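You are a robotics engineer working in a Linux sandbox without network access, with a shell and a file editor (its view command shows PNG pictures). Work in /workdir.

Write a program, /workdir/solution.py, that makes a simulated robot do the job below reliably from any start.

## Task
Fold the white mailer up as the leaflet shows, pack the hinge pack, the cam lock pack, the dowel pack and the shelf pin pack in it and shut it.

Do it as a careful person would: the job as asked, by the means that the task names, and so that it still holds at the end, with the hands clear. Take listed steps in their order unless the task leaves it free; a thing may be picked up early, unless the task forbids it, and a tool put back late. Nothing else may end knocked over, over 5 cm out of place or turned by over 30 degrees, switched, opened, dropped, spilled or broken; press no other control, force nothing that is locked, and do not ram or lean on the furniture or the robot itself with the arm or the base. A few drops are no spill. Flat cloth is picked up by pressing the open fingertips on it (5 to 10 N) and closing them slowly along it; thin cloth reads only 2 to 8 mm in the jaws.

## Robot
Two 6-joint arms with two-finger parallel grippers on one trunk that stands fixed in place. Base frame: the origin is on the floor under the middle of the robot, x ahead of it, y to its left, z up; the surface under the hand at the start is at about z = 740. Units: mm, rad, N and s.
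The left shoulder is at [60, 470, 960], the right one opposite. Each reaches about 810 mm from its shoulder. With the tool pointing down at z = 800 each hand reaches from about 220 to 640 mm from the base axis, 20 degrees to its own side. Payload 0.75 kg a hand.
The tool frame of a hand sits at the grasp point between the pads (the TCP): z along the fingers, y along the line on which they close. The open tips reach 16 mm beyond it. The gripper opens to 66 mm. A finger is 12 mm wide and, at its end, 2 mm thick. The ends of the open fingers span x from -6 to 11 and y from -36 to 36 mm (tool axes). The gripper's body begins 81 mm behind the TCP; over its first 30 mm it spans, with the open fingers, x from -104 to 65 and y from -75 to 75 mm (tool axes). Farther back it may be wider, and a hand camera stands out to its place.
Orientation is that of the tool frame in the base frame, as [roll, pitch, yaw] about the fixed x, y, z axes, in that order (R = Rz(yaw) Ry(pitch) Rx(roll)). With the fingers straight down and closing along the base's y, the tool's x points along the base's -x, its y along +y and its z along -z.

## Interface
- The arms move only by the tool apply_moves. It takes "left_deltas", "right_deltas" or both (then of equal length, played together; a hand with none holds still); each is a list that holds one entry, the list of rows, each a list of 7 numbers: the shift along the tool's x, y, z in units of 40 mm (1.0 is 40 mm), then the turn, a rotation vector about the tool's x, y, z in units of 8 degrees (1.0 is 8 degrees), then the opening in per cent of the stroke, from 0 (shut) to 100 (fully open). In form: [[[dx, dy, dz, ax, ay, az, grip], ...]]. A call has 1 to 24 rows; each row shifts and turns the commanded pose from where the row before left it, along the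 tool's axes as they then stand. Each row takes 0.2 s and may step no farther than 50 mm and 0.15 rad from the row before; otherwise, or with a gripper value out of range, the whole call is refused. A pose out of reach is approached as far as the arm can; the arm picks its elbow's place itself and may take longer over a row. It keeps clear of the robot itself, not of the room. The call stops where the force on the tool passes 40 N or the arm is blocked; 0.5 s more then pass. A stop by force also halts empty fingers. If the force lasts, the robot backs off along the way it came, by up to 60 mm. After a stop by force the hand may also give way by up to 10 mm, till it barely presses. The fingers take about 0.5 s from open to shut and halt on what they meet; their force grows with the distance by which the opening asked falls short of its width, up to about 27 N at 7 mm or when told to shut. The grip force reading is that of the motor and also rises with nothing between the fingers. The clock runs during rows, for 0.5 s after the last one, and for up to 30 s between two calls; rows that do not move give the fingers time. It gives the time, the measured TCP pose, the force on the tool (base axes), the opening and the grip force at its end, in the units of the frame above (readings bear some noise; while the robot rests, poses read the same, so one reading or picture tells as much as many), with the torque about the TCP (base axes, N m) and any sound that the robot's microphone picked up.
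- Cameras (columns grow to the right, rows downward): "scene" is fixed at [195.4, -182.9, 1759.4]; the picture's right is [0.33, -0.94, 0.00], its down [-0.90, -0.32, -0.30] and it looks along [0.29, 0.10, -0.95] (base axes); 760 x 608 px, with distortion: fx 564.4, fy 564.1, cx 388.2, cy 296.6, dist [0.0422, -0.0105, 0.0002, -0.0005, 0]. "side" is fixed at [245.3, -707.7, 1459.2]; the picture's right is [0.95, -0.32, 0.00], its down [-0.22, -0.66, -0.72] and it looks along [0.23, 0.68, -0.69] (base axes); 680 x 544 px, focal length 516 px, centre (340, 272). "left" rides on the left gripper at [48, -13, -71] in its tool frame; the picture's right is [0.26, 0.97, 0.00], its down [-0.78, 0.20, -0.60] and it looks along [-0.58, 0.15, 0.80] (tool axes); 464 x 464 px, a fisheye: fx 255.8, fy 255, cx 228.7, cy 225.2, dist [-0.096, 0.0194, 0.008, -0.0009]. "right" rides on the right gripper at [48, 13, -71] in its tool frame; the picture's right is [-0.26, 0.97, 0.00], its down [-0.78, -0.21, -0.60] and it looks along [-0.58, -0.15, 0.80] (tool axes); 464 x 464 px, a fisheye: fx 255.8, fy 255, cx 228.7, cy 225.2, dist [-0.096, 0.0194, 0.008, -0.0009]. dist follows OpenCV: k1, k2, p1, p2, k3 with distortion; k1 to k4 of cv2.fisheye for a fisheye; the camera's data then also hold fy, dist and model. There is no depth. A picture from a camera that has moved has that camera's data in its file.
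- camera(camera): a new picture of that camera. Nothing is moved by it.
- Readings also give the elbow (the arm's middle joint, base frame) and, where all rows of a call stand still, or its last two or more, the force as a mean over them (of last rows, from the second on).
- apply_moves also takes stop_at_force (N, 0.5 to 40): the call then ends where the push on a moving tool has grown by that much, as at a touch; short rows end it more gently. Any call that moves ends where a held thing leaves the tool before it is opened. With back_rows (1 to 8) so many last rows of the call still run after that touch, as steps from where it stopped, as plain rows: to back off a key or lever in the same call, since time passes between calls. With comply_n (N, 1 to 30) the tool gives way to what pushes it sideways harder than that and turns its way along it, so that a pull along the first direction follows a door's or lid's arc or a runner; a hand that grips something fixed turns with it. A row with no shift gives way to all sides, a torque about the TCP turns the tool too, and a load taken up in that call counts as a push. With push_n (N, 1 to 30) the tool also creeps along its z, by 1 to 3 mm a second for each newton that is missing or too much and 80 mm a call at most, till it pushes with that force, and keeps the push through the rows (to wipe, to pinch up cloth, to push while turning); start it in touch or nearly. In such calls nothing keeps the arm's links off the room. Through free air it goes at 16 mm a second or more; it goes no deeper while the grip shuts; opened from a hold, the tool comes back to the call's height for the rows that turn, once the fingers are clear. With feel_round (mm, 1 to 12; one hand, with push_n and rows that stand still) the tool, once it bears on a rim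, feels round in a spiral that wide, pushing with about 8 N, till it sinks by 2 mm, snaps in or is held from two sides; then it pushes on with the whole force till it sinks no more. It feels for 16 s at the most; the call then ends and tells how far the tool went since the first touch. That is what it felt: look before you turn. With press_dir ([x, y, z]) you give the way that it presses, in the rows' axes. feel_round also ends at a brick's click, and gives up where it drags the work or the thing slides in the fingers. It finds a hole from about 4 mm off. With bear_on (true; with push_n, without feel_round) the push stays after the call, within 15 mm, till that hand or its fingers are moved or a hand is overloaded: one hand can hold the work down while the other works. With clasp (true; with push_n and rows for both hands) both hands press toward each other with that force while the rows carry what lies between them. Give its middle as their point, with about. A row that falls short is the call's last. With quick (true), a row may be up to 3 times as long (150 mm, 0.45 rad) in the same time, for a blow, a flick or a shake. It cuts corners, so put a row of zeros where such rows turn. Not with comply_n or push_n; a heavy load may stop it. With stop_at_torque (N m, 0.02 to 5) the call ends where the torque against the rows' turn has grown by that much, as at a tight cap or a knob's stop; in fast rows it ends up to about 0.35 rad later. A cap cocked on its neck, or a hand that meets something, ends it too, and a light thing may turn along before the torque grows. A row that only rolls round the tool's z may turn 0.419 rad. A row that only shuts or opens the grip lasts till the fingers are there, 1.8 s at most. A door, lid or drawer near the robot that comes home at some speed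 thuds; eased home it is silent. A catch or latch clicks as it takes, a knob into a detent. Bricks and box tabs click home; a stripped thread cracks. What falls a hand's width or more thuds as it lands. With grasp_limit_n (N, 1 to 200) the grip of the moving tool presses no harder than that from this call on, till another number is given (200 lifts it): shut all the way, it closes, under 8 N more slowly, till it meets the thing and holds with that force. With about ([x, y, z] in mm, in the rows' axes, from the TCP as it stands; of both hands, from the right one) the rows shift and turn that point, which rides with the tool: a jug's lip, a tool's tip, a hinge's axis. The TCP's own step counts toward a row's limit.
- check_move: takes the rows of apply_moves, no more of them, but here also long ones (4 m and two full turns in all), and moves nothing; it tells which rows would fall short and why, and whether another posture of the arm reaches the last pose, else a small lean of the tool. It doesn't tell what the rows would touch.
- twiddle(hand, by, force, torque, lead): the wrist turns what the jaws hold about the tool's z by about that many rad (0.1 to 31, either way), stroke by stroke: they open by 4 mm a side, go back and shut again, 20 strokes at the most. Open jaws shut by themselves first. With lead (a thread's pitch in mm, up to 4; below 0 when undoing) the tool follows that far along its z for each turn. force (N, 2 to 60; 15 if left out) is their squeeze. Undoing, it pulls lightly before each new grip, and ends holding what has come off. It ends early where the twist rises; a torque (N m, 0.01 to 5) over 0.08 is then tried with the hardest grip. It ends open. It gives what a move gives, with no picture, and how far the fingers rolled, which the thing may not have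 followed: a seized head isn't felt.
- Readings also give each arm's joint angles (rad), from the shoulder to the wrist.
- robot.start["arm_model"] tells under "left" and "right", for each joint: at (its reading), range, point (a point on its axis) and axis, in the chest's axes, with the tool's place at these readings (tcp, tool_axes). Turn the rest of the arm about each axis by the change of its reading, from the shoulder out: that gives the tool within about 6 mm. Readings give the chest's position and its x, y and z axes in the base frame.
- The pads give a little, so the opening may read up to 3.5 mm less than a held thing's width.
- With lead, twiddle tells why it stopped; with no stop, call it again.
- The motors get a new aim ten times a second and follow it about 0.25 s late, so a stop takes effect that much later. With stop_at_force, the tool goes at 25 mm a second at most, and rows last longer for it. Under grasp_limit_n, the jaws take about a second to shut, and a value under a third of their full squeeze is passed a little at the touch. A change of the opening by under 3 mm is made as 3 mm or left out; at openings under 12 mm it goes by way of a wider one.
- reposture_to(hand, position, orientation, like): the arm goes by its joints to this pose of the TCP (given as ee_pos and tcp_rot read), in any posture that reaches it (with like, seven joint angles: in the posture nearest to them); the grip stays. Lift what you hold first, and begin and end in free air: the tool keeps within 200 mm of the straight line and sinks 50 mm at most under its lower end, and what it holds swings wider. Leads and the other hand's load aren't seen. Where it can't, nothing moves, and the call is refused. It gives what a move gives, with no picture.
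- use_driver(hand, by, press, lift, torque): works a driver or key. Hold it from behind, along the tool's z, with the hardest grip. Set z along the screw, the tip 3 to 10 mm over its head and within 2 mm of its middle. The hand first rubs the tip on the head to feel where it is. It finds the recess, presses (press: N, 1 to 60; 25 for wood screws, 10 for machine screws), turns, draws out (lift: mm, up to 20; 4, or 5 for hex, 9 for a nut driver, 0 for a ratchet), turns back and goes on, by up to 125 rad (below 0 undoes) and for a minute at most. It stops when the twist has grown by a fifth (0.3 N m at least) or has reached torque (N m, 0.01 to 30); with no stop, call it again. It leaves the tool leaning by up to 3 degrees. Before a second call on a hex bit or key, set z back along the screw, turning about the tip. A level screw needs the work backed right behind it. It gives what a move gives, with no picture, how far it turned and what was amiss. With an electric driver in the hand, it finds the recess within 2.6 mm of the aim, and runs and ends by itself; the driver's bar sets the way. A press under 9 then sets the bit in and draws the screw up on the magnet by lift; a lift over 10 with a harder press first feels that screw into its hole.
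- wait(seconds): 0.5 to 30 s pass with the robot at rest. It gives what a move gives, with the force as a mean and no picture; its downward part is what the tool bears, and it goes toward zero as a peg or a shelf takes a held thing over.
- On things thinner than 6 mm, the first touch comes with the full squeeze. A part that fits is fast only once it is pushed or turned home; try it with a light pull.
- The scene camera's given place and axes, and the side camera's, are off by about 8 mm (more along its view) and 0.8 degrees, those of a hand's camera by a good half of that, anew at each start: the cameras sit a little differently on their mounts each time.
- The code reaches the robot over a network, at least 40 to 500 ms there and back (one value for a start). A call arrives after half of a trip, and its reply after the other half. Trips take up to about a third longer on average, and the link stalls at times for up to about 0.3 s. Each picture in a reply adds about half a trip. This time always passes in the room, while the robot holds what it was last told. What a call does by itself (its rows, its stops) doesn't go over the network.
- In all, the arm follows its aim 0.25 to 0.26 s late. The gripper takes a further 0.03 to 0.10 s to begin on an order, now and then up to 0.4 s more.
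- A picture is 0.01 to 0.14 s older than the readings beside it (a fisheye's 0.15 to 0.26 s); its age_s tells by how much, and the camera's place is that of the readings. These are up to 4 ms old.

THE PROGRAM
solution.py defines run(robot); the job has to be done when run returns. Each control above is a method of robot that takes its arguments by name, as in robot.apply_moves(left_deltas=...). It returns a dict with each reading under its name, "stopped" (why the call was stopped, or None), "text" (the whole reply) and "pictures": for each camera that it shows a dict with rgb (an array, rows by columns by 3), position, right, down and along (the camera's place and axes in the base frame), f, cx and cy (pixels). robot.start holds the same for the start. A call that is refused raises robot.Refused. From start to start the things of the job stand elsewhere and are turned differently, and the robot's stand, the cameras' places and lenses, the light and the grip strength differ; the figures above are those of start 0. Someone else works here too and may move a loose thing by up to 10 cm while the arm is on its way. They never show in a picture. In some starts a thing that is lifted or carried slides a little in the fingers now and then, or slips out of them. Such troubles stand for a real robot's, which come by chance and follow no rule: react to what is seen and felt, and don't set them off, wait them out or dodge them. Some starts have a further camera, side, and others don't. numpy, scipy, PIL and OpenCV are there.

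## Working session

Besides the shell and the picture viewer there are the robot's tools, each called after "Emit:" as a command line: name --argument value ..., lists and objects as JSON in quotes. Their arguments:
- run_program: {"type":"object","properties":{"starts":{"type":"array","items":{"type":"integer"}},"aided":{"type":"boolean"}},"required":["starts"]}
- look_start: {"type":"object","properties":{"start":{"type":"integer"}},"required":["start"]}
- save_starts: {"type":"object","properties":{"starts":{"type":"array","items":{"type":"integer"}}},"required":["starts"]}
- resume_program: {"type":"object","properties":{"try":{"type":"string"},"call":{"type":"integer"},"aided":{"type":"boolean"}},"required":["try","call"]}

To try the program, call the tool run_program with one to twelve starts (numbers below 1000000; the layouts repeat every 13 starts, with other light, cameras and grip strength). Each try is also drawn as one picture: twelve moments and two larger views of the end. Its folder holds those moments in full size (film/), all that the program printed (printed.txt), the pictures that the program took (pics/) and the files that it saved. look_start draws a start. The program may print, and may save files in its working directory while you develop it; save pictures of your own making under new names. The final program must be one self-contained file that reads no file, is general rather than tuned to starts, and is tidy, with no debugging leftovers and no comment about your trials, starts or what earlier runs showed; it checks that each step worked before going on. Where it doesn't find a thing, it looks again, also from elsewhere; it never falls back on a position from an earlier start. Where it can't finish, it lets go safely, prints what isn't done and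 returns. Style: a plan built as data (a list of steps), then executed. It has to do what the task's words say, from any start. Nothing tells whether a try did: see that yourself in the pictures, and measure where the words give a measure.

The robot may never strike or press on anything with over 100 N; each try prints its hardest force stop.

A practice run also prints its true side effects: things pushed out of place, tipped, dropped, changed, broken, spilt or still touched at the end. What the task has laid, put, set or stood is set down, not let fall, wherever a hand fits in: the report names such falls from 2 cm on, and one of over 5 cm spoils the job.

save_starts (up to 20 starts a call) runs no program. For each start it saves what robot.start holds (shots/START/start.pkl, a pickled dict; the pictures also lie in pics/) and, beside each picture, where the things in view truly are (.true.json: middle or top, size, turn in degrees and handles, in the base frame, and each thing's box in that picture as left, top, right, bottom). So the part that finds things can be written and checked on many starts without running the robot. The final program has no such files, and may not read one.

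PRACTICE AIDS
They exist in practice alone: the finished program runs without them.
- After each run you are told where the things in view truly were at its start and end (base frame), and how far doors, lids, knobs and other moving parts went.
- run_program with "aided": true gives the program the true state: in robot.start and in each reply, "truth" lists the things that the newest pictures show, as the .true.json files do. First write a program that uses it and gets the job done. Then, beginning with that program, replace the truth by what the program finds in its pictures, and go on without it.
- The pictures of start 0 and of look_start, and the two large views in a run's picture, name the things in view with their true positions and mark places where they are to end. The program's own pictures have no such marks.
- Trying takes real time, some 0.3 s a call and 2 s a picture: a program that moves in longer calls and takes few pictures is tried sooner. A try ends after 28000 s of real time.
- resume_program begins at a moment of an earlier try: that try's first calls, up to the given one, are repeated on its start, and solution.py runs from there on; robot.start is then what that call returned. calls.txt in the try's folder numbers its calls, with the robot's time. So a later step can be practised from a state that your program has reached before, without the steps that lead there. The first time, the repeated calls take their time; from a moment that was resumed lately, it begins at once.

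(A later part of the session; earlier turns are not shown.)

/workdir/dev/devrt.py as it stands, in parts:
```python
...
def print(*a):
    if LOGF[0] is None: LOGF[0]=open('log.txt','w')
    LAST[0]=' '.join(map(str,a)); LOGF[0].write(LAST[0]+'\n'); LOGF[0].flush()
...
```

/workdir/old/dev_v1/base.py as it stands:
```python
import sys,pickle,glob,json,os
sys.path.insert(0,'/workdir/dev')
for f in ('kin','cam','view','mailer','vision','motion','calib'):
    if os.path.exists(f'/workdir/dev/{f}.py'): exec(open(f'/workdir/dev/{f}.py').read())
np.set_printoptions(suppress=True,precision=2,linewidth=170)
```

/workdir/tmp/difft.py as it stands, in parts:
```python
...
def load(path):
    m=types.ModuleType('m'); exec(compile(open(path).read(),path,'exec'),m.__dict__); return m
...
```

```bash
cd /workdir; cat dev/motion.py dev/kin.py; cat tmp/ed.py; cat dev/build.py
```

```text
# ---------------------------------------------------------------- moving
TIP = np.array([2.8, 0.0, 16.0])
STIFFNESS = np.array([75.0, 250, 220, 25, 85, 15])
FRICTION = np.array([0.15, 0.95, 0.75, 0.04, 0.12, 0.06])
SOFTNESS = np.array([[0, 2.5, 2.6, 8, 14, 0], [3.5, 10.5, 7.7, 3.5, 2.5, 5.5]]).T / 1000
SOFTNESS_SPREAD = np.array([[1, 1, 1, 6, 8, 1], [1, 2.5, 2, 2, 1, 3]]).T / 1000

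# A way point: the middle of the finger ends, the tool's axes, the opening in mm, mm per row to get there,
# and the force with which the fingers push on what they touch there.
Way = namedtuple('Way', 'p R grip pace push', defaults=(None, 30.0, (0.0, 0.0, 0.0)))


def backed(way, distance, pace=30.0):
    """The same pose, drawn back along the fingers."""
    return Way(way.p - distance * way.R[:, 2], way.R, way.grip, pace)


def lifted(way, height, pace=30.0):
    return Way(way.p + height * UP, way.R, way.grip, pace)


def parked(hand):
    return Way(np.array([290.0, -480 * SIDE[hand], 985.0]), DOWN, 66.0, 40.0)


class Arm:
    """One arm, with what has been learnt about the errors of its readings and the softness of its joints."""

    def __init__(self, hand, start):
        self.hand = hand
        tool, view = pose_of(start, hand), View(start['pictures'][hand])
        self.given_mount = tool[1].T @ (view.p - tool[0]), tool[1].T @ view.R
        self.errors, self.clear = np.zeros(18), None
        self.command = tool
        self.reading = self.aim = joints_of(start, hand)
        self.drag, self.trim, self.push = np.zeros(6), np.zeros(6), np.zeros(3)
        self.softness, self.rests = SOFTNESS.copy(), []
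        self.grip, self.lost = 66.0, True

    def tool(self, q, errors=None):
        e = self.errors if errors is None else errors
        p, R = fk(self.hand, q + e[:6])
        lean, base = rexp(e[9:12]), shoulder(self.hand)
        return lean @ (p - base) + base + e[6:9], lean @ R

    def mount(self, errors=None):
        return nudged(self.given_mount, (self.errors if errors is None else errors)[12:])

    def camera(self, q, errors=None):
        (p, R), (m, M) = self.tool(q, errors), self.mount(errors)
        return p + R @ m, R @ M

    def tip(self, q=None):
        p, R = self.tool(self.reading if q is None else q)
        return Way(p + R @ TIP, R, self.grip)

    def joints(self, p, R):
        lean, base = rexp(self.errors[9:12]), shoulder(self.hand)
        return ik(self.hand, lean.T @ (p - R @ TIP - base - self.errors[6:9]) + base, lean.T @ R) - self.errors[:6]

    def room(self, p, R):
        """The smallest distance (rad) of any joint from its stop or of the wrist from lying straight."""
        q = self.joints(p, R)
        if np.linalg.norm(self.tip(q).p - p) > 0.5:
            return -1.0
        return min(np.min(q - Q_LOW), np.min(Q_HIGH - q), q[4] - 0.15)

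    def learn_softness(self):
        """From a rest in free air: how far each joint sags under load and lags behind its command."""
        commanded = ik(self.hand, *self.command)
        self.rests.append((weight_torques(self.hand, self.reading), -self.drag, self.reading - commanded))
        load, lag, miss = np.transpose(self.rests, (1, 2, 0))
        for j in range(6):
            rows = np.vstack([np.column_stack([load[j], lag[j]]) / 0.002, np.diag(1 / SOFTNESS_SPREAD[j])])
            wanted = np.r_[miss[j] / 0.002, SOFTNESS[j] / SOFTNESS_SPREAD[j]]
            self.softness[j] = np.linalg.lstsq(rows, wanted, rcond=None)[0]

    def restart(self):
        """After a stop the command is only known roughly, from where the arm has sagged to."""
        self.command = fk(self.hand, self.reading - self.softness[:, 0] * weight_torques(self.hand, self.reading))
        self.aim, self.drag, self.push, self.lost = self.reading, np.zeros(6), np.zeros(3), True

    def track(self, ways):
        """Joint angles, opening and push for each row along the way points. The wrist turns as its joints allow."""
        rows, last = [], self.tip(self.aim)._replace(push=self.push)
        for way in ways:
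            grip = last.grip if way.grip is None else way.grip
            q0, q1 = self.joints(last.p, last.R), self.joints(way.p, way.R)
            turn = max(np.linalg.norm(rlog(last.R.T @ way.R)), 0.9 * np.max(np.abs(q1 - q0)[3:]))
            count = int(np.ceil(max(np.linalg.norm(way.p - last.p), 300 * turn, 1e-3) / way.pace))
            for u in np.arange(1, count + 1) / count:
                rows.append((self.joints(last.p + u * (way.p - last.p), self.tool(q0 + u * (q1 - q0))[1]), grip,
                             (1 - u) * np.asarray(last.push) + u * np.asarray(way.push)))
            last = way._replace(grip=grip)
        return rows

    def row(self, q, grip, push):
        """The interface's row toward these joint angles, led by as much as weight, friction and push take away."""
        self.drag = np.clip(self.drag + (q - self.aim) / 0.0012, -1, 1)
        self.aim, self.grip, self.push = q, grip, push
        points, axes, p, R = chain(self.hand, q)
        torques = np.cross(axes, p + R @ TIP - points) @ push / 1000 + FRICTION * self.drag
        slack = np.maximum(self.softness[:, 1] - FRICTION / STIFFNESS, 0)
        lead = (torques / STIFFNESS + slack * np.clip(torques / FRICTION, -1, 1) + self.trim
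                - self.softness[:, 0] * weight_torques(self.hand, q))
        p, R = fk(self.hand, np.clip(q + lead, Q_LOW, Q_HIGH))
        p0, R0 = self.command
        shift, turn = capped(R0.T @ (p - p0), 49), capped(rlog(R0.T @ R), 0.148)
        self.command = p0 + R0 @ shift, R0 @ rexp(turn)
        return [float(v) for v in (*(shift / 40), *(np.degrees(turn) / 8), np.clip(grip / 0.66, 0, 100))]


class Body:
    """Both arms and the cameras."""

    def __init__(self, robot):
        self.robot, self.reply, self.clicks = robot, robot.start, 0
        self.arms = {hand: Arm(hand, robot.start) for hand in HANDS}
        self.fixed = {name: None for name in ('scene', 'side') if name in robot.start['pictures']}

    def call(self, control, **arguments):
        """Gives why the call ended early, or None."""
        try:
            self.reply = getattr(self.robot, control)(**arguments)
        except self.robot.Refused as refusal:
            stop = 'refused: %s' % refusal
        else:
            stop = self.reply['stopped'] or ('a pose is out of reach' if 'out of reach' in self.reply['text'] else None)
            self.clicks += sum(line.count('click') for line in self.reply['text'].splitlines() if 'heard' in line)
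        for hand, arm in self.arms.items():
            arm.reading = joints_of(self.reply, hand)
            if stop:
                arm.restart()
        return stop

    def reposture(self, hand, way):
        """Goes by the joints, which also makes the commanded pose known."""
        arm = self.arms[hand]
        q = arm.joints(way.p, way.R)
        p, R = fk(hand, q)
        stop = self.call('reposture_to', hand=hand, position=p.tolist(), like=np.insert(q, 2, 0.0).tolist(),
                         orientation=Rot.from_matrix(R).as_euler('xyz').tolist())
        if stop:
            raise Mishap(stop)
        arm.command, arm.aim, arm.drag, arm.lost = (p, R), q, np.zeros(6), False

    def move(self, ways, squeeze=None, carrying=False):
        """Takes hands along their way points. Unless something is being carried, card may slide out of the jaws."""
        tracks = {hand: self.arms[hand].track(path) for hand, path in ways.items()}
        options, slides_left = {} if squeeze is None else {'grasp_limit_n': squeeze}, 0 if carrying else 4
        while any(tracks.values()):
            rests = {hand: (arm.aim, arm.grip, arm.push) for hand, arm in self.arms.items()}
            count = min(24, max(map(len, tracks.values())))
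            chunks = {hand: (track + [track[-1] if track else rests[hand]] * count)[:count]
                      for hand, track in tracks.items()}
            stop = self.call('apply_moves', **options, **{
                hand + '_deltas': [[self.arms[hand].row(*row) for row in chunk]] for hand, chunk in chunks.items()})
            if stop and not (slides_left and 'held thing' in stop):
                raise Mishap(stop)
            if stop:
                slides_left -= 1
                done = int(re.search(r'row (\d+)|$', self.reply['text']).group(1) or count) - 1
                tracks = {hand: [chunks[hand][done]] * 2 + tracks[hand][done:] if hand in chunks else [rests[hand]] * 2
                          for hand in HANDS}
            else:
                tracks = {hand: track[count:] for hand, track in tracks.items()}

    def opening(self, hand):
        return self.reply[hand + '_opening']

    def look(self, camera):
        picture = self.robot.camera(camera=camera)['pictures'][camera]
        if camera in self.arms:
            arm = self.arms[camera]
            return View(picture, arm.camera(arm.reading), arm.clear)
        return View(picture, self.fixed[camera])

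    def look_round(self):
        """Pictures of the table: from the fixed cameras, then from ever new places with the hands."""
        self.move({hand: [parked(hand)] for hand in HANDS})
        yield from map(self.look, self.fixed)
        for x, y, z in ((330.0, 470.0, 985.0), (460.0, 330.0, 1010.0), (300.0, 260.0, 1010.0)):
            self.move({hand: [Way(np.array([x, -y * SIDE[hand], z]), ry(-0.4) @ DOWN, 66.0, 40.0)] * 2
                       for hand in HANDS})
            yield from map(self.look, HANDS)

# ---------------------------------------------------------------- geometry
OUT, BACK, UP = np.eye(3)
DOWN = np.diag([-1.0, 1.0, -1.0])


def rz(a):
    c, s = np.cos(a), np.sin(a)
    return np.array([[c, -s, 0], [s, c, 0], [0, 0, 1.0]])


def ry(a):
    c, s = np.cos(a), np.sin(a)
    return np.array([[c, 0, s], [0, 1.0, 0], [-s, 0, c]])


def rx(a):
    c, s = np.cos(a), np.sin(a)
    return np.array([[1.0, 0, 0], [0, c, -s], [0, s, c]])


def rexp(v):
    return cv2.Rodrigues(np.array(v, float))[0]


def rlog(R):
    return Rot.from_matrix(R).as_rotvec()


def unit(v):
    v = np.asarray(v, float)
    return v / np.linalg.norm(v)


def capped(v, length):
    return v * min(1, length / (np.linalg.norm(v) + 1e-9))


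def nudged(pose, x):
    """A pose, shifted by the first three numbers and turned by the next three."""
    return pose[0] + x[:3], rexp(x[3:6]) @ pose[1]


def pose_gap(a, b):
    return np.r_[a[0] - b[0], rlog(a[1] @ b[1].T)]


def aimed(toward, camera_side):
    """Tool axes with the fingers along one direction and the hand camera (tool x) toward another."""
    z = unit(toward)
    x = unit(np.asarray(camera_side, float) - z * np.dot(camera_side, z))
    return np.column_stack([x, np.cross(z, x), z])


def leaning(degrees, toward):
    """The direction from the finger ends to the wrist, so far from upright."""
    a = np.radians(degrees)
    return np.cos(a) * UP + np.sin(a) * unit(toward)


def heading(degrees):
    return rz(np.radians(degrees)) @ OUT


# ---------------------------------------------------------------- the arms' joints
HANDS = ('left', 'right')
OTHER = {'left': 'right', 'right': 'left'}
SIDE = {'left': -1.0, 'right': 1.0}
UPPER_ARM = np.array([59.6, 0.0, 300.0])
FOREARM, HAND = 300.0, 199.8
Q_LOW = np.array([-3.054, -1.815, 0.035, -3.054, -1.832, -3.054])
Q_HIGH = np.array([3.054, 1.221, 3.106, 3.054, 2.199, 3.054])


def shoulder(hand):
    return np.array([60.0, -470.0 * SIDE[hand], 960.0])


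def chain(hand, q):
    """Points on the six joint axes, the axes, and the tool's pose."""
    s = SIDE[hand]
    R1 = rz(s * q[0])
    R2 = R1 @ ry(q[1])
    R3 = R2 @ ry(q[2])
    R4 = R3 @ rz(s * q[3])
    R5 = R4 @ ry(q[4])
    R6 = R5 @ rz(s * q[5])
    S = shoulder(hand)
    E = S + R2 @ UPPER_ARM
    W = E + R3[:, 2] * FOREARM
    points = np.array([S, S, E, W, W, W])
    axes = np.array([s * R1[:, 2], R1[:, 1], R1[:, 1], s * R3[:, 2], R4[:, 1], s * R5[:, 2]])
    return points, axes, W + R6[:, 2] * HAND, R6


def fk(hand, q):
    return chain(hand, q)[2:]


def weight_torques(hand, q):
    """About how hard the arm's own weight loads each joint (N m)."""
    points, axes, p, R = chain(hand, q)
    S, E, W = points[[0, 2, 3]]
    links = (0.8, S + 0.7 * (E - S), 2), (0.75, E + 0.55 * (W - E), 4), (1.0, p + R @ [-12, 0, -110], 6)
    torques = np.zeros(6)
    for mass, middle, joints in links:
        torques[:joints] += np.sum(axes * np.cross(middle - points, [0, 0, -0.00981 * mass]), 1)[:joints]
    return torques


def ik(hand, p, R):
    """Elbow-up, wrist-down joint angles for a tool pose (the nearest ones if it is out of reach)."""
    s = SIDE[hand]
    w = np.asarray(p, float) - R[:, 2] * HAND - shoulder(hand)
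    azimuth = np.arctan2(w[1], w[0])
    r, d = np.hypot(w[0], w[1]), np.linalg.norm(w)
    a, bend = np.linalg.norm(UPPER_ARM), np.arctan2(UPPER_ARM[0], UPPER_ARM[2])
    elbow = np.arccos(np.clip((d * d - a * a - FOREARM ** 2) / (2 * a * FOREARM), -1, 1))
    lift = np.arctan2(r, w[2]) - np.arctan2(FOREARM * np.sin(elbow), a + FOREARM * np.cos(elbow)) - bend
    elbow += bend
    M = (rz(azimuth) @ ry(lift + elbow)).T @ R
    return np.array([s * azimuth, lift, elbow, s * np.arctan2(M[1, 2], M[0, 2]),
                     np.arccos(np.clip(M[2, 2], -1, 1)), s * np.arctan2(M[2, 1], -M[2, 0])])


def joints_of(reply, hand):
    return np.delete(np.array(reply[hand + '_joint angles'], float), 2)


def pose_of(reply, hand):
    return (np.array(reply[hand + '_ee_pos'], float),
            Rot.from_euler('xyz', reply[hand + '_tcp_rot']).as_matrix())

def edit(module, *pairs):
    f='/workdir/dev/%s.py'%module; s=open(f).read()
    for a,b in zip(pairs[::2],pairs[1::2]):
        assert s.count(a)==1,(module,s.count(a),a)
        s=s.replace(a,b)
    open(f,'w').write(s)
import sys,pickle,base64,zlib,glob
# usage: build.py final | build.py exp.py [run step]
D='/workdir/dev/'
mods='head kin cam mailer vision track packs motion calib job steps carry lid plan'.split()
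src=''.join(open(D+m+'.py').read().strip('\n')+'\n\n\n' for m in mods).rstrip('\n')+'\n'
if sys.argv[1]!='final':
    res=None
    if len(sys.argv)>2:
        f=glob.glob(f'/workdir/runs/{sys.argv[2]}*/ck_{sys.argv[3]}.pkl'); assert len(f)==1,f
        raw=open(f[0],'rb').read(); res=base64.b64encode(raw).decode(); print('resume',f[0].split('/')[-2],'call',pickle.loads(zlib.decompress(raw))['n'])
    src+=open(D+'devrt.py').read()+f'RESUME={res!r}\n'+open(D+sys.argv[1]).read()
compile(src,'s','exec'); open('/workdir/solution.py','w').write(src); print(len(src.splitlines()),'lines')
```

```bash
cd /workdir; cat tmp/r1.py; cat dev/base.py; cat dev/packs.py; cat dev/head.py; ls shots | head -40; ls runs | tail -20; cat dev/devrt.py
```

```text
exec(open('/workdir/dev/base.py').read())
job=load_ck('073_start39',1); arm=job.body.arms['left']; print(arm.errors[:12]); pack=job.packs['hinge pack']
for lean in (20,35,45,-30,-45,-55,-62):
  for yaw in (pack.yaw,pack.yaw+np.pi):
    w=pack_grip('hinge pack',pack,yaw,lean); c=w.p+HAND_CORNERS@w.R.T
    print(lean,round(np.degrees(yaw)),'ease %.2f'%ease_of(arm,w),arm.joints(w.p,w.R),arm.joints(w.p+70*UP,w.R),'low %.0f'%(c[:,2].min()-740))
import json
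P=[]
for f in glob.glob('shots/*/pics/*scene.true.json')+glob.glob('shots/*/*scene.true.json'):
    T=json.load(open(f)); T=T if isinstance(T,list) else T.get('things',T)
    for t in T:
        if 'pack' in t['name']: P.append((round(t['centre'][0],-1),round(t['centre'][1],-1),t['name'][0]))
print(sorted(set(P)))
import sys,pickle,glob,json,os,zlib
sys.path.insert(0,'/workdir/dev')
for f in 'head kin cam mailer vision track packs motion calib job steps carry lid plan view'.split(): exec(open(f'/workdir/dev/{f}.py').read())
np.set_printoptions(suppress=True,precision=2,linewidth=170)
def unflat(o):
    if isinstance(o,tuple) and len(o)==2 and isinstance(o[0],str) and o[0][0]=='@':
        C=globals()[o[0][1:]]
        if C in (Way,Pack): return C(*[unflat(v) for v in o[1]])
        x=C.__new__(C); x.__dict__.update(unflat(o[1])); return x
    if isinstance(o,dict): return {k:unflat(v) for k,v in o.items()}
    if isinstance(o,list): return [unflat(v) for v in o]
    return o
def folder(run):
    f=glob.glob(f'/workdir/runs/{run}')+glob.glob(f'/workdir/runs/{run}_*'); assert len(f)==1,f; return f[0]
def load_ck(run,n): return unflat(pickle.loads(zlib.decompress(open(folder(run)+f'/ck_{n}.pkl','rb').read()))['job'])
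def load_pics(run,a=0,b=10**6):
    f=open(folder(run)+'/pics.pkl','rb'); out=[]
    while True:
        try: p=pickle.load(f)
        except EOFError: return out
        if a<=p['n']<=b: p['pic']['rgb']=cv2.imdecode(p['pic']['rgb'],1); p['mailer']=unflat(p['mailer']); out.append(p)
# ---------------------------------------------------------------- finding the packs
# name: length, width and height, and how the carton's colour (log red/green, log green/blue) differs from the table's.
PACKS = {'hinge pack': ((76.0, 45.0, 22.0), (-0.42, -0.49)), 'cam lock pack': ((64.0, 40.0, 18.0), (0.54, -0.03)),
         'dowel pack': ((68.0, 38.0, 18.0), (0.09, 0.5)), 'shelf pin pack': ((55.0, 36.0, 17.0), (-0.47, 0.18))}
WORKTOP = (170.0, 760.0), (-620.0, 620.0)
Pack = namedtuple('Pack', 'x y yaw level score', defaults=(0.0, 1.0))


def pack_images(view, name):
    """How much each pixel has of the carton's colour, and how much of its label's white."""
    log = np.log(cv2.GaussianBlur(view.rgb.astype(np.float32), (0, 0), 0.7) + 12)
    chroma, light = -np.diff(log, axis=2), log[..., 2]
    table = (np.linalg.norm(chroma - (0.12, 0.15), axis=2) < 0.14) & (log[..., 0] > np.log(80))
    if table.mean() < 0.01:
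        table[:] = True
    colour = np.array(PACKS[name][1], np.float32)
    offset = chroma - np.median(chroma[table], 0)
    share = offset @ colour / (colour @ colour) - 0.8 * np.abs(offset @ (colour[::-1] * (1, -1))) / (colour @ colour)
    floor = 0.36 if colour.sum() < -0.5 else 0.12
    tint = np.clip((share - floor) / 0.45, 0, 1).astype(np.float32)
    return tint, np.clip((light - np.median(light[table])) / 0.45, 0, 1) * (1 - tint)


def pack_scores(view, images, name, poses, level, fallen):
    """How well a carton with a white label explains the picture at each pose. A fallen one may lie label down."""
    length, width, height = PACKS[name][0]
    along = np.linspace(-0.85, 0.85, 7)
    normals = np.repeat([(1.0, 0), (-1, 0), (0, 1), (0, -1)], len(along), 0)
    edge = (normals + np.abs(normals[:, ::-1]) * np.tile(along, 4)[:, None]) * (length / 2, width / 2)
    turn = np.exp(1j * poses[:, 2:])
    edge, normals = (poses[:, :1] + 1j * poses[:, 1:2]) + turn * (edge @ (1, 1j)), turn * (normals @ (1, 1j))
    facing = ((view.p[0] + 1j * view.p[1] - edge) / normals).real > 0

    def seen(image, outward, rise):
        flat = edge + outward * normals
        points = np.stack([flat.real, flat.imag, np.broadcast_to(TABLE + level + rise * height, flat.shape)], -1)
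        return pixels_at(image, view.project(points)).mean(1)

    tint, white = images
    plain = seen(tint, -5.5, 1.0)
    top = 0.3 * seen(white, -5.5, 1.0) - 0.4 * plain
    border = 0.5 * seen(tint, -1.6, 1.0) + 0.5 * seen(tint, -1.0, 1 - 0.75 * facing)
    return (border - 0.8 * seen(tint, 3.0, 1.0 - facing)
            + (np.maximum(top, 0.5 * plain - 0.4) if fallen else top) - 0.2 * seen(white, 3.0, 1.0 - facing))


def find_pack(view, name, fallen, levels=(0.0,)):
    """The best match for a pack in a picture, lying at one of these heights above the table, or None."""
    images = pack_images(view, name)
    blobs = cv2.dilate((images[0] > 0.4).astype(np.uint8), np.ones((5, 5)))
    *_, stats, middles = cv2.connectedComponentsWithStats(blobs)
    best = None
    for k in 1 + np.argsort(-stats[1:, cv2.CC_STAT_AREA])[:8]:
        for level in levels:
            x, y, _ = view.on_plane(middles[k:k + 1], TABLE + level + 12)[0]
            if not (WORKTOP[0][0] < x < WORKTOP[0][1] and WORKTOP[1][0] < y < WORKTOP[1][1]):
                continue
            pose = np.array([x, y, 0.0])
            for step, turn, counts in ((4.0, 12.0, (6, 6, 7)), (1.5, 4.0, (3, 3, 3)), (0.5, 1.0, (2, 2, 3))):
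                grid = np.stack(np.meshgrid(*[np.arange(-n, n + 1) for n in counts]), -1).reshape(-1, 3)
                poses = pose + grid * (step, step, np.radians(turn))
                scores = pack_scores(view, images, name, poses, level, fallen)
                pose = poses[np.argmax(scores)]
            if best is None or scores.max() > best.score:
                best = Pack(*pose, level, scores.max())
    return best if best and best.score > 0.3 else None
"""Folds a roll-end mailer from its flat blank, packs four packs in it and shuts it.

The arms and cameras are first calibrated on the blank. Then the steps of PLAN are carried out one by one; after each
a jointed model of the mailer is fitted to new pictures, and the step is tried again if its folds are not as they
should be. Lengths are in mm, forces in N, folds in degrees.
"""
import re
from collections import namedtuple
from contextlib import suppress

import cv2
import numpy as np
from scipy.optimize import least_squares
from scipy.spatial.distance import cdist
from scipy.spatial.transform import Rotation as Rot


class Unfinished(Exception):
    """The job cannot go on."""


class Mishap(Exception):
    """A step went wrong and has to be tried again."""

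0
1
10
11
12
13
14
15
16
17
18
19
2
20
21
22
23
24
25
26
27
28
29
3
30
31
32
4
5
6
7
8
9
083_start43
083_start44
083_start45
083_start46
083_start47
083_start48
083_start49
083_start50
084_start100
084_start101
084_start102
084_start103
084_start104
084_start105
084_start106
084_start107
084_start108
084_start109
084_start110
084_start111

# development runtime (not part of the final program)
import pickle, base64, time, zlib, traceback
np.set_printoptions(suppress=True,precision=1,linewidth=200)
say=print; LOGF=[None]; SPY=[None]; FINE=[0]; LAST=['']
def print(*a):
    if LOGF[0] is None: LOGF[0]=open('log.txt','w')
    LAST[0]=' '.join(map(str,a)); LOGF[0].write(LAST[0]+'\n'); LOGF[0].flush()
NAMES={'front wall':'front','back wall':'back','lid':'lid','tuck flap':'flap',**{h+a:h+b for h in HANDS for a,b in ((' front ear',' front ear'),(' back ear',' back ear'),(' outer wall',' outer'),(' wall top',' top'),(' inner wall',' inner'),(' lid wing',' wing'))}}
def short(k): return k if k in('lid','flap','front','back') else ''.join(w[0] for w in k.split())
class Spy:
    def __init__(s,robot,n=0): s.r=robot; s.n=n; s.start=robot.start; s.Refused=robot.Refused; s.truth={}; s.all={}; s.job=None; s.tag=''; s.time=0
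    def __getattr__(s,k):
        f=getattr(s.r,k)
        def g(**a):
            r=f(**a); s.n+=1; s.time=r.get('time',s.time)
            if r.get('truth') is not None: s.truth={t['name'].replace('white mailer ',''):t for t in r['truth']}; s.all.update(s.truth)
            if k=='camera' and s.job is not None:
                c=a['camera']; b=s.job.body; pic=dict(r['pictures'][c]); pic['rgb']=cv2.imencode('.png',pic['rgb'])[1]
                pickle.dump(dict(n=s.n,tag=s.tag,cam=c,pic=pic,truth=s.truth,pose=b.arms[c].camera(b.arms[c].reading) if c in HANDS else b.fixed[c],mailer=flat(s.job.mailer),
                    tips={h:tuple(b.arms[h].tip()) for h in HANDS},open={h:b.reply[h+'_opening'] for h in HANDS}),open('pics.pkl','ab'))
            elif k!='camera' and k!='check_move':
                extra=[l for l in r['text'].splitlines() if not re.match(r"^(time|(left|right)_(ee_pos|tcp_rot|ft_force|mean force|torque|opening|grip_force|joint angles|elbow)|(left|right) joints allow a turn about the tool's z of|chest position|chest axes|stops so far): [-0-9.,\[\] e]*$",l)]
                extra=[l for l in extra if not l.startswith('stops so far')]
                if extra: print('   [%d]'%s.n,extra)
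            return r
        return g
def flat(o):
    if isinstance(o,Way): return ('@Way',[flat(v) for v in o])
    if isinstance(o,Pack): return ('@Pack',list(o))
    if isinstance(o,dict): return {k:flat(v) for k,v in o.items()}
    if isinstance(o,list): return [flat(v) for v in o]
    if type(o).__name__ in('Body','Arm','Mailer','Job'): return ('@'+type(o).__name__,flat(o.__dict__))
    return o
def unflat(o):
    if isinstance(o,tuple) and len(o)==2 and isinstance(o[0],str) and o[0][0]=='@':
        C=globals()[o[0][1:]]
        if C in (Way,Pack): return C(*[unflat(v) for v in o[1]])
        x=C.__new__(C); x.__dict__.update(unflat(o[1])); return x
    if isinstance(o,dict): return {k:unflat(v) for k,v in o.items()}
    if isinstance(o,list): return [unflat(v) for v in o]
    return o
def ckpt(job,number):
    b=job.body; r,rep=b.robot,b.reply; b.robot=None; b.reply={k:v for k,v in rep.items() if k not in('pictures','truth')}
    open('ck_%s.pkl'%number,'wb').write(zlib.compress(pickle.dumps(dict(n=SPY[0].n,job=flat(job),done=number)))); b.robot,b.reply=r,rep
def tr(T=None):
    T=SPY[0].truth if T is None else T; m=T.get('white mailer')
    return (('M[%d %d %d] %d t%s '%(*m['centre'],m['yaw'],m['tilt'])) if m else '')+' '.join(('%s=%.1f' if FINE[0] else '%s=%.0f')%(short(NAMES[k]),t['now']) for k,t in sorted(T.items()) if k in NAMES and (abs(t['now'])>1.6))
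def rep(job,tag,hands):
    b=job.body; p,R=job.mailer.frame(); s=''
    for h in hands:
        a=b.arms[h]; t=a.tip().p
        s+=' | %s %s e%s F%s o%.0f'%(h[0],(R.T@(t-p)+[0,0,CARD/2]).round(),(R.T@(t-a.tip(a.aim).p)).round(),(R.T@np.array(b.reply[h+'_ft_force'])).round(),b.reply[h+'_opening'])
    print('%d %s%s  %s'%(SPY[0].n,tag,re.sub(r'\.(?=[\] ])','',s),tr()))
def look(job,*cams): return [job.body.look(c) for c in cams if c in HANDS or c in job.body.fixed]
PEEK={}
_go=Job.go_both
SPLIT=set()
def go(job,doing,moves,**o):
    hs=[h for h in HANDS if h in moves]
    if doing in SPLIT and len(hs)==1 and len(moves[hs[0]])>1:
        for w in moves[hs[0]]: go(job,doing,{hs[0]:[w]},**o)
        return
    try: _go(job,doing,moves,**o)
    finally:
        if doing!='look': rep(job,doing,[h for h in HANDS if h in moves])
    if doing in PEEK: SPY[0].tag=doing; look(job,*PEEK[doing])
Job.go_both=go
_follow=follow_mailer
def follow_mailer(views,before,hopes,*a):
    t=time.process_time(); M,c=_follow(views,before,hopes,*a); T=SPY[0].all; m=T.get('white mailer'); s=''
    if m: s='off(%.0f %.0f %.1f)'%(M.x-m['centre'][0],M.y-m['centre'][1],np.degrees(M.yaw)-m['yaw'])+(' TILT%d'%m['tilt'] if m['tilt'] else '')
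    tf={NAMES[k]:t['now'] for k,t in T.items() if k in NAMES}
    s+=' '+' '.join('%s=%.0f%s'%(short(k),f,'' if k not in tf else '/%.0f%s'%(tf[k],'!' if abs(f-tf[k])>7 else '')) for k,f in M.folds.items() if k in hopes or abs(f-tf.get(k,f))>7)
    print('  see %d c%.2f M(%.0f %.0f %.0f) %s'%(SPY[0].n,c,M.x,M.y,np.degrees(M.yaw),s)); return M,c
_observe=Job.observe
def observe(job,hopes=None):
    SPY[0].all={}; SPY[0].tag='see'; r=_observe(job,hopes); SPY[0].tag=''; return r
Job.observe=observe
def begin(robot):
    if RESUME:
        c=pickle.loads(zlib.decompress(base64.b64decode(RESUME))); spy=Spy(robot,c['n']); job=unflat(c['job']); job.body.robot=spy; relock(job); first=c['done']+1
    else:
        spy=Spy(robot); job=Job(spy); first=0
    spy.job=job; SPY[0]=spy; return job,first
def relock(job):
    job.__dict__.setdefault('spots',{}); job.__dict__.setdefault('astray',None); job.__dict__.setdefault('placed',set()); job.__dict__.setdefault('fallen',set())
    if not hasattr(job,'locked'):
        job.locked=set()
        for h in HANDS:
            if job.fold(h+' inner')>80:
                sq={**dict.fromkeys([h+p for p in (' outer',' top',' inner',' front ear',' back ear')],90.),'front':90.,'back':90.}; job.locked.update(sq); job.mailer=job.mailer.folded(sq)
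def packs_text(job):
    T=SPY[0].all; s=''
    for n,p in job.packs.items():
        if n in job.stowed: p=job.stowed[n]; s+=' %s:IN(%.0f %.0f %.0f l%.0f s%.2f)'%(n[0],p.x,p.y,np.degrees(p.yaw),p.level,p.score)
        elif p: s+=' %s:(%.0f %.0f %.0f s%.2f)'%(n[0],p.x,p.y,np.degrees(p.yaw),p.score)
        if n in T: s+='T%s%s'%(np.array(T[n]['centre'],int),' TILT' if T[n].get('tilt') else '')
    return s
def run(robot):
    job,first=begin(robot)
    try:
        for number,step in list(enumerate(PLAN))[first:LAST_STEP+1]:
            carry_out(job,step); ckpt(job,number)
            print('@%d %s: call %d, %d s, attempts %d%s'%(number,step.what,SPY[0].n,SPY[0].time,job.attempt+1,packs_text(job) if 'pack' in step.what or 'room' in step.what else ''))
        after(job)
    except (Mishap,Unfinished) as e:
        print('UNFINISHED at',number,step.what,e)
    except Exception: print(" | ".join(l.strip() for l in traceback.format_exc().splitlines() if not set(l)<=set(" ~^"))[-420:])
    say(LAST[0][:200])
def after(job): pass
LAST_STEP=99
```

```bash
cd /workdir; python3 tmp/r1.py 2>&1 | cut -c1-900; cat runs/084_start104/printed.txt; ls runs/084_start104; python3 - <<'E'
import json,glob
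for s in range(13):
    f=glob.glob(f'/workdir/shots/{s}/**/*scene.true.json',recursive=True)
    T=json.load(open(f[0])); T=T if isinstance(T,list) else T.get('things',T)
    print(s,[(t['name'][:5],round(t['centre'][0]),round(t['centre'][1]),round(t['yaw'])) for t in T if 'pack' in t['name'] or t['name']=='white mailer'])
E
```

```text
[-0.01  0.01 -0.    0.03  0.    0.07  1.02  2.94 -1.49 -0.   -0.01  0.  ]
20 14 ease -1.00 [ 0.55  1.39  0.2  -0.28  1.31 -2.4 ] [ 0.55  1.28  0.2  -0.27  1.41 -2.42] low 62
20 194 ease -1.00 [0.4  1.39 0.2  0.19 1.83 0.6 ] [0.4  1.29 0.2  0.19 1.92 0.62] low 62
35 14 ease -0.15 [ 0.6   1.37  0.33 -0.53  1.07 -2.21] [ 0.6   1.25  0.33 -0.51  1.16 -2.27] low 26
35 194 ease -1.00 [0.36 1.42 0.2  0.34 2.02 0.61] [0.36 1.33 0.2  0.36 2.1  0.64] low 26
45 14 ease -0.02 [ 0.64  1.24  0.69 -0.84  0.84 -1.89] [ 0.64  1.1   0.73 -0.78  0.91 -1.98] low 1
45 194 ease -1.00 [0.35 1.45 0.2  0.45 2.13 0.64] [0.35 1.36 0.2  0.48 2.21 0.69] low 1
-30 14 ease -1.00 [ 0.38  1.4   0.2   0.29  1.96 -2.54] [ 0.38  1.31  0.2   0.3   2.04 -2.51] low 40
-30 194 ease -1.00 [ 0.58  1.41  0.2  -0.43  1.18  0.83] [ 0.58  1.3   0.2  -0.41  1.29  0.79] low 40
-45 14 ease -1.00 [ 0.34  1.44  0.2   0.45  2.14 -2.51] [ 0.34  1.36  0.2   0.47  2.22 -2.46] low 15
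-45 194 ease 0.05 [ 0.66  1.18  0.8  -0.88  0.81  1.32] [ 0.66  1.04  0.83 -0.81  0.89  1.21] low 15
-55 14 ease -1.00 [ 0.32  1.48  0.2   0.57  2.25 -2.46] [ 0.32  1.39  0.2   0.61  2.32 -2.4 ] low -3
-55 194 ease 0.05 [ 0.69  1.17  0.92 -1.22  0.78  1.64] [ 0.69  1.02  0.97 -1.14  0.82  1.52] low -3
-62 14 ease -1.00 [ 0.31  1.5   0.2   0.66  2.33 -2.42] [ 0.31  1.42  0.2   0.71  2.39 -2.34] low -15
-62 194 ease 0.03 [ 0.71  1.19  0.96 -1.44  0.81  1.85] [ 0.71  1.03  1.03 -1.36  0.83  1.74] low -15
[(240.0, -280.0, 'd'), (250.0, -310.0, 'd'), (250.0, 290.0, 'c'), (260.0, -330.0, 's'), (290.0, 370.0, 'h'), (310.0, -380.0, 'd'), (310.0, 370.0, 'h'), (320.0, -300.0, 'd'), (330.0, 320.0, 'h'), (350.0, -240.0, 'd'), (370.0, -250.0, 'd'), (370.0, -220.0, 'd'), (370.0, 340.0, 'h'), (370.0, 360.0, 'c'), (380.0, -400.0, 'd'), (390.0, -400.0, 'd'), (400.0, 340.0, 'c'), (400.0, 410.0, 'h'), (420.0, 370.0, 'c'), (430.0, -360.0, 'd'), (430.0, 450.0, 'h'), (440.0, -340.0, 's'), (440.0, -270.0, 'd'), (440.0, 280.0, 'c'), (450.0, -320.0, 's'), (450.0, 280.0, 'h'), (460.0, -210.0, 's'), (460.0, 290.0, 'c'), (460.0, 300.0, 'c'), (460.0, 340.0, 'c'), (470.0, -380.0, 'd'), (470.0, -290.0, 's'), (480.0, 330.0, 'c'), (480.0, 400.0, 'c'), (490.0, -300.0, 'd'), (510.0, -430.0, 'd'), (510.0, -280.0, 's'), (510.0, -230.0, 's'), (510.0, 300.0, 'h'), (520.0, -260.0, 's'), (530.0, -250.0, 's'), (530.0, 300.0, 
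Trouble while trying to make room: the hinge pack could not be picked up.
Trouble while trying to make room: the hinge pack could not be picked up.
Trouble while trying to make room: the hinge pack could not be picked up.
Trouble while trying to make room: the hinge pack could not be picked up.
Could not make room: it did not work in 4 attempts.
Not done: make room; raise the front wall; set the front wall upright; raise the back wall; turn the left ears in; turn the right ears in; roll the left side wall; roll the right side wall; pack the hinge pack; pack the cam lock pack; pack the dowel pack; pack the shelf pin pack; fold the left wing; fold the tuck flap; fold the right wing; tuck the lid in; press the lid shut.
calls.txt
film
film.png
pics
printed.txt
solution.py
0 [('white', 339, -84, -121), ('hinge', 683, 164, 13), ('cam l', 479, 331, 121), ('dowel', 385, -405, -13), ('shelf', 567, -364, 8)]
1 [('white', 302, 1, -111), ('hinge', 290, 371, -83), ('cam l', 456, 302, 85), ('dowel', 433, -359, 56), ('shelf', 510, -232, -66)]
2 [('white', 353, 53, -97), ('hinge', 400, 411, 124), ('cam l', 542, 285, 39), ('dowel', 350, -240, 116), ('shelf', 462, -212, 41)]
3 [('white', 356, -56, -76), ('hinge', 509, 297, -142), ('cam l', 251, 288, -109), ('dowel', 251, -309, 49), ('shelf', 547, -317, -9)]
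4 [('white', 330, 42, -86), ('hinge', 310, 368, -146), ('cam l', 442, 282, 2), ('dowel', 369, -250, 126), ('shelf', 506, -282, -17)]
5 [('white', 366, -1, -57), ('hinge', 447, 282, 172), ('cam l', 416, 372, -59), ('dowel', 467, -377, 127), ('shelf', 529, -250, 14)]
6 [('white', 357, -32, -115), ('hinge', 526, 344, -166), ('cam l', 401, 339, 7), ('dowel', 488, -304, -102), ('shelf', 260, -329, 141)]
7 [('white', 331, -77, -79), ('hinge', 374, 339, 109), ('cam l', 455, 289, 99), ('dowel', 312, -379, -11), ('shelf', 450, -321, -158)]
8 [('white', 311, 79, -127), ('hinge', 431, 451, -54), ('cam l', 458, 341, 115), ('dowel', 369, -223, 82), ('shelf', 522, -258, 5)]
9 [('white', 355, 50, -94), ('hinge', 574, 369, -149), ('cam l', 477, 402, 91), ('dowel', 315, -303, 132), ('shelf', 462, -208, 160)]
10 [('white', 369, 10, -57), ('hinge', 669, 235, -156), ('cam l', 550, 311, -87), ('dowel', 435, -266, 14), ('shelf', 444, -342, -43)]
11 [('white', 318, 57, -115), ('hinge', 585, 295, -37), ('cam l', 372, 356, 152), ('dowel', 240, -283, 128), ('shelf', 572, -230, -81)]
12 [('white', 334, -58, -102), ('hinge', 334, 317, -4), ('cam l', 534, 303, 19), ('dowel', 509, -427, -140), ('shelf', 469, -291, 36)]
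```

```bash
cd /workdir; for d in runs/073_* runs/083_*; do echo "== $d"; awk '/^@2/{f=1} /over the ear/{if(f)exit} f' $d/log.txt | grep -E "see|slide " | sed -E 's/ [a-z]+=[-0-9\/!]+//g' | cut -c1-170; done
```

```text
== runs/073_start33
70 slide | l [-162  130    2] e[ 2 -3 -2] F[-1 -6  5] o0 | r [60 22  3] e[-1 -3 -1] F[ 3 -2  2] o0  M[348 -17 742] -99 t0 
  see 75 c0.55 M(348 -17 -99) off(-1 -1 0.7) 
77 slide | l [-134   55    2] e[ 4 -2 -2] F[ 1 -6  6] o0 | r [111  36   3] e[ 0 -2 -1] F[ 5 -1  5] o0  M[350 -6 742] -103 t0 
  see 82 c0.56 M(349 -6 -103) off(-2 -1 0.8) 
== runs/073_start34
72 slide | l [-98  75   3] e[-3  0 -1] F[-3 -6  6] o0 | r [135 166   3] e[-2 -4 -1] F[ 3 -4  6] o0  M[349 13 742] -107 t0 
  see 77 c0.58 M(348 12 -107) off(-1 -1 0.1) 
== runs/073_start35
63 slide | l [-64  63   3] e[ 2 -2 -1] F[-4 -4  2] o0 | r [177  22   3] e[-2 -1 -1] F[-5  2  4] o0  M[345 8 742] -101 t0 
  see 68 c0.51 M(346 6 -101) off(2 -1 0.1) 
== runs/073_start36
71 slide | l [-52 104   3] e[ 1  2 -1] F[-6 -2  2] o0 | r [122 -79   2] e[ 4  0 -2] F[0 7 4] o0  M[337 -8 741] -92 t0 
  see 76 c0.55 M(337 -9 -93) off(1 -1 0.4) 
78 slide | l [-123   86    3] e[-1  2 -1] F[-3 -6  4] o0 | r [125  39   3] e[ 2  4 -1] F[-1  6  5] o0  M[338 -5 742] -96 t0 
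  see 83 c0.58 M(338 -6 -97) off(1 -1 0.4) 
85 slide | l [-126   77    3] e[-1  2 -1] F[-3 -6  4] o0 | r [126  46   2] e[ 2  3 -2] F[-1  5  4] o0  M[342 -3 742] -99 t0 
  see 90 c0.57 M(342 -3 -99) off(0 -1 -0.4) 
== runs/073_start37
79 slide | l [-95  77   3] e[ 0 -1 -1] F[-3 -4  5] o0 | r [154 128   3] e[ 3  2 -1] F[ 4 -2  4] o0  M[349 5 742] -105 t0 
  see 84 c0.54 M(347 5 -105) off(-2 -0 -0.1) 
== runs/073_start38
70 slide | l [-175   53    3] e[ 5 -3 -1] F[6 4 4] o0 | r [67 45  3] e[-2 -1 -1] F[ 3 -3  2] o0  M[345 -17 742] -104 t0 
  see 75 c0.58 M(346 -15 -103) off(-0 2 0.5) 
== runs/073_start39
90 slide | l [-205  -28    3] e[ 5 -2 -1] F[3 6 7] o0 | r [28 51  3] e[-1  2 -1] F[ 5 -1  2] o0  M[338 -11 742] -112 t0 
  see 95 c0.51 M(339 -9 -112) off(1 1 0.1) 
97 slide | l [-139   36    3] e[ 4 -1 -1] F[5 7 8] o0 | r [106  75   3] e[ 1  3 -1] F[ 5 -1  2] o0  M[339 0 742] -109 t0 
  see 102 c0.49 M(339 2 -109) off(1 1 -0.3) 
== runs/073_start40
71 slide | l [-152   79    3] e[-4  0 -1] F[-1 -6  5] o0 | r [100 109   2] e[ 0 -2 -1] F[ 4 -5  6] o0  M[347 6 742] -106 t0 
  see 76 c0.56 M(345 4 -106) off(-2 -1 0.3) 
== runs/073_start41
75 slide | l [-64  67   3] e[ 1  1 -1] F[-5 -4  6] o0 | r [182  31   3] e[-1 -1 -1] F[-6  3  5] o0  M[350 6 742] -104 t0 
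  see 80 c0.60 M(352 6 -104) off(2 1 0.3) 
== runs/073_start42
70 slide | l [-144  107    2] e[-0 -0 -1] F[-3 -3  6] o0 | r [80 -8  2] e[ 3  1 -2] F[1 6 3] o0  M[352 -16 742] -98 t0 
  see 75 c0.50 M(352 -15 -98) off(0 -0 -0.1) 
== runs/083_start43
77 slide | l [-62 104   3] e[-0  0 -1] F[-4 -4  5] o0 | r [175  25   2] e[-1 -2 -2] F[-5  3  5] o0  M[346 4 742] -100 t0 
  see 82 c0.57 M(344 2 -100) off(-2 -1 0.1) 
== runs/083_start44
66 slide | l [-59 109   2] e[-3 -1 -2] F[-4 -2  2] o0 | r [117 -72   2] e[ 4  2 -2] F[0 6 5] o0  M[328 -13 742] -90 t0 
  see 71 c0.57 M(327 -10 -90) off(0 3 -0.0) 
73 slide | l [-123   99    3] e[-3 -0 -1] F[-3 -4  2] o0 | r [124  41   2] e[ 1  2 -2] F[-2  4  3] o0  M[330 -8 742] -95 t0 
  see 78 c0.57 M(330 -5 -95) off(0 3 0.3) 
80 slide | l [-125   86    2] e[-2 -0 -1] F[-2 -5  4] o0 | r [126  47   2] e[ 2  1 -2] F[2 2 9] o0  M[339 -5 742] -99 t0 
  see 85 c0.54 M(339 -2 -99) off(-0 3 0.1) 
== runs/083_start45
72 slide | l [-157    2    2] e[ 0 -1 -2] F[4 8 4] o0 | r [88 53  3] e[ 0  1 -1] F[ 4 -1  3] o0  M[353 -3 741] -106 t0 
  see 77 c0.58 M(351 -2 -106) off(-1 1 -0.0) 
== runs/083_start46
70 slide | l [-169  134    2] e[-4  2 -2] F[-2 -4  2] o0 | r [61 21  3] e[ 0 -3 -1] F[ 3 -3  4] o0  M[339 -25 741] -94 t0 
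  see 75 c0.56 M(339 -26 -94) off(-0 -1 0.4) 
77 slide | l [-146   80    3] e[-5  1 -1] F[-3 -4  2] o0 | r [106  31   3] e[ 1 -3 -1] F[ 6 -1  4] o0  M[342 -7 741] -99 t0 
  see 82 c0.56 M(342 -8 -99) off(-0 -1 -0.0) 
== runs/083_start47
69 slide | l [-94  71   4] e[ 1 -0  0] F[-2 -6  4] o0 | r [137 166   3] e[ 0 -2 -1] F[ 4 -3  6] o0  M[342 16 742] -108 t0 
  see 74 c0.60 M(344 14 -108) off(2 -2 0.2) 
== runs/083_start48
67 slide | l [-64  61   2] e[-0 -1 -2] F[-5 -3  5] o0 | r [184  18   3] e[ 0 -2 -0] F[-5  3  3] o0  M[347 6 742] -102 t0 
  see 72 c0.58 M(351 7 -102) off(5 1 -0.4) 
== runs/083_start49
71 slide | l [-51 100   2] e[ 2 -1 -1] F[-6 -2  5] o0 | r [122 -80   3] e[ 3  1 -1] F[1 6 4] o0  M[345 -9 742] -98 t0 
  see 76 c0.57 M(345 -8 -99) off(1 1 0.2) 
== runs/083_start50
79 slide | l [-93  77   3] e[ 2 -1 -1] F[-2 -5  2] o0 | r [153 126   3] e[ 2  1 -1] F[-3 -1  2] o0  M[350 5 742] -105 t0 
  see 84 c0.56 M(349 5 -105) off(-1 -0 0.0) 
```

```bash
cd /workdir; cat dev/mailer.py; cat runs/084_start111/printed.txt; cat runs/084_start105/printed.txt runs/084_start107/printed.txt
```

```text
# ---------------------------------------------------------------- the mailer
# Blank coordinates: origin in the middle of the bottom, x to the right, y toward the lid, z up
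# from the card's middle plane. Only the right half is listed; the left one is its mirror image.

TABLE = 740.0
CARD = 2.8
WALL_CREASE, LID_CREASE, FLAP_CREASE = 56.6, 115.3, 225.5
WING_CREASE, EAR_CREASE, INNER_CREASE = 87.5, 95.0, 164.4
HALF_OUTLINE = np.array([
    (0, -104.5), (5.5, -106), (9.3, -110), (10.5, -115), (95, -115), (95, -113.5), (122, -111),
    (147, -97.5), (147, -62), (144, -59.5), (147, -57.5), (157.5, -57.5), (157.5, -54), (221, -50.5),
    (221, 50.5), (157.5, 54), (157.5, 57.5), (147, 57.5), (144, 59.5), (147, 62), (147, 97.5),
    (122, 111), (97, 113.5), (97, 119), (108, 125), (122, 141), (137, 166), (137, 201), (88, 218.5),
    (88, 225), (82.5, 225), (82.5, 255), (80, 266), (71, 274.5), (60, 277), (0, 277)], float)
SLOTS = [np.array([(88.7, y - 11.7), (88.7, y + 11.7), (93.3, y + 11.7), (93.3, y - 11.7), (88.7, y - 11.7)])
         for y in (-30, 30)]


def mirrored(half):
    return list(half) + [(-x, y) for x, y in half[::-1]]


def make_panels():
    """name: (parent, point on the crease, direction away from the crease, corners)."""
    panels = {
        'bottom': (None, (0, 0), (0, 1), mirrored([(98.2, -56.6), (98.2, 56.6)])),
        'front': ('bottom', (0, -WALL_CREASE), (0, -1), mirrored([(95, -115), (95, -56.6)])),
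        'back': ('bottom', (0, WALL_CREASE), (0, 1), mirrored([(95, 56.6), (95, 115.3)])),
        'lid': ('back', (0, LID_CREASE), (0, 1), mirrored([(87.5, 115.3), (87.5, 225.5)])),
        'flap': ('lid', (0, FLAP_CREASE), (0, 1),
                 mirrored([(82.5, 225.5), (82.5, 255), (80, 266), (71, 274.5), (60, 277)])),
    }
    for side, s in (('left', -1), ('right', 1)):
        for name, parent, x, corners in (
                ('front ear', 'front', EAR_CREASE,
                 [(95, -113.5), (122, -111), (147, -97.5), (147, -62), (144, -59.5), (95, -58.5)]),
                ('back ear', 'back', EAR_CREASE,
                 [(95, 58.5), (144, 59.5), (147, 62), (147, 97.5), (122, 111), (95, 113.5)]),
                ('outer', 'bottom', 98.2, [(98.2, -57.5), (157.5, -57.5), (157.5, 57.5), (98.2, 57.5)]),
                ('top', side + ' outer', 157.5, [(157.5, -54), (164.4, -53.6), (164.4, 53.6), (157.5, 54)]),
                ('inner', side + ' top', INNER_CREASE, [(164.4, -53.6), (221, -50.5), (221, 50.5), (164.4, 53.6)]),
                ('wing', 'lid', WING_CREASE,
                 [(87.5, 117), (97, 119), (108, 125), (122, 141), (137, 166), (137, 201), (87.5, 218.5)])):
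            panels[side + ' ' + name] = (parent, (s * x, 0), (s, 0), [(s * u, v) for u, v in corners[::s]])
    return panels


PANELS = make_panels()


class Mailer:
    """Where the mailer lies and how far each crease is folded (degrees)."""

    def __init__(self, x, y, yaw, folds=None):
        self.x, self.y, self.yaw = x, y, yaw
        self.folds = {**dict.fromkeys(PANELS, 0.0), **(folds or {})}

    def folded(self, folds):
        return Mailer(self.x, self.y, self.yaw, {**self.folds, **folds})

    def lies_at(self, other, mm, degrees):
        return np.hypot(self.x - other.x, self.y - other.y) <= mm and abs(self.yaw - other.yaw) <= np.radians(degrees)

    def frames(self):
        """For each panel, the shift and turn that take blank coordinates on it to the room."""
        frames = {'bottom': (np.array([self.x, self.y, TABLE + CARD / 2]), rz(self.yaw))}
        for panel, (parent, (u, v), (du, dv), _) in list(PANELS.items())[1:]:
            p, R = frames[parent]
            turn, crease = rexp(np.radians(self.folds[panel]) * np.array([dv, -du, 0.0])), np.array([u, v, 0.0])
            frames[panel] = p + R @ (crease - turn @ crease), R @ turn
        return frames

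    def frame(self, panel='bottom'):
        return self.frames()[panel]

    def at(self, point, panel='bottom'):
        p, R = self.frame(panel)
        return p + np.asarray(point, float) @ R.T

    def along(self, direction, panel='bottom'):
        return np.asarray(direction, float) @ self.frame(panel)[1].T


def outline_samples(step=5.0):
    """Points along the flat blank's cut edges, with their outward normals."""
    points, normals = [], []
    for line in [HALF_OUTLINE] + SLOTS:
        for a, b in zip(line[:-1], line[1:]):
            length = np.linalg.norm(b - a)
            if length < 5:
                continue
            t = (b - a) / length
            for u in np.linspace(0, length, max(1, int((length - 3) / step)) + 2)[1:-1]:
                for s in (1, -1):
                    points.append([s * (a[0] + t[0] * u), a[1] + t[1] * u, CARD / 2])
                    normals.append([s * t[1], -t[0], 0])
    return np.array(points), np.array(normals)

Trouble while trying to raise the front wall: the mailer would not move to its place.
The mailer is folded, packed and shut.
Trouble while trying to roll the left side wall: the tabs did not click.
The mailer is folded, packed and shut.
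Trouble while trying to raise the front wall: lift the front wall: stopped in row 13 (right hand): the force on the tool passed its limit at 40 N (the readings are from after the stop); the commanded pose is now the measured one.
The mailer is folded, packed and shut.
```

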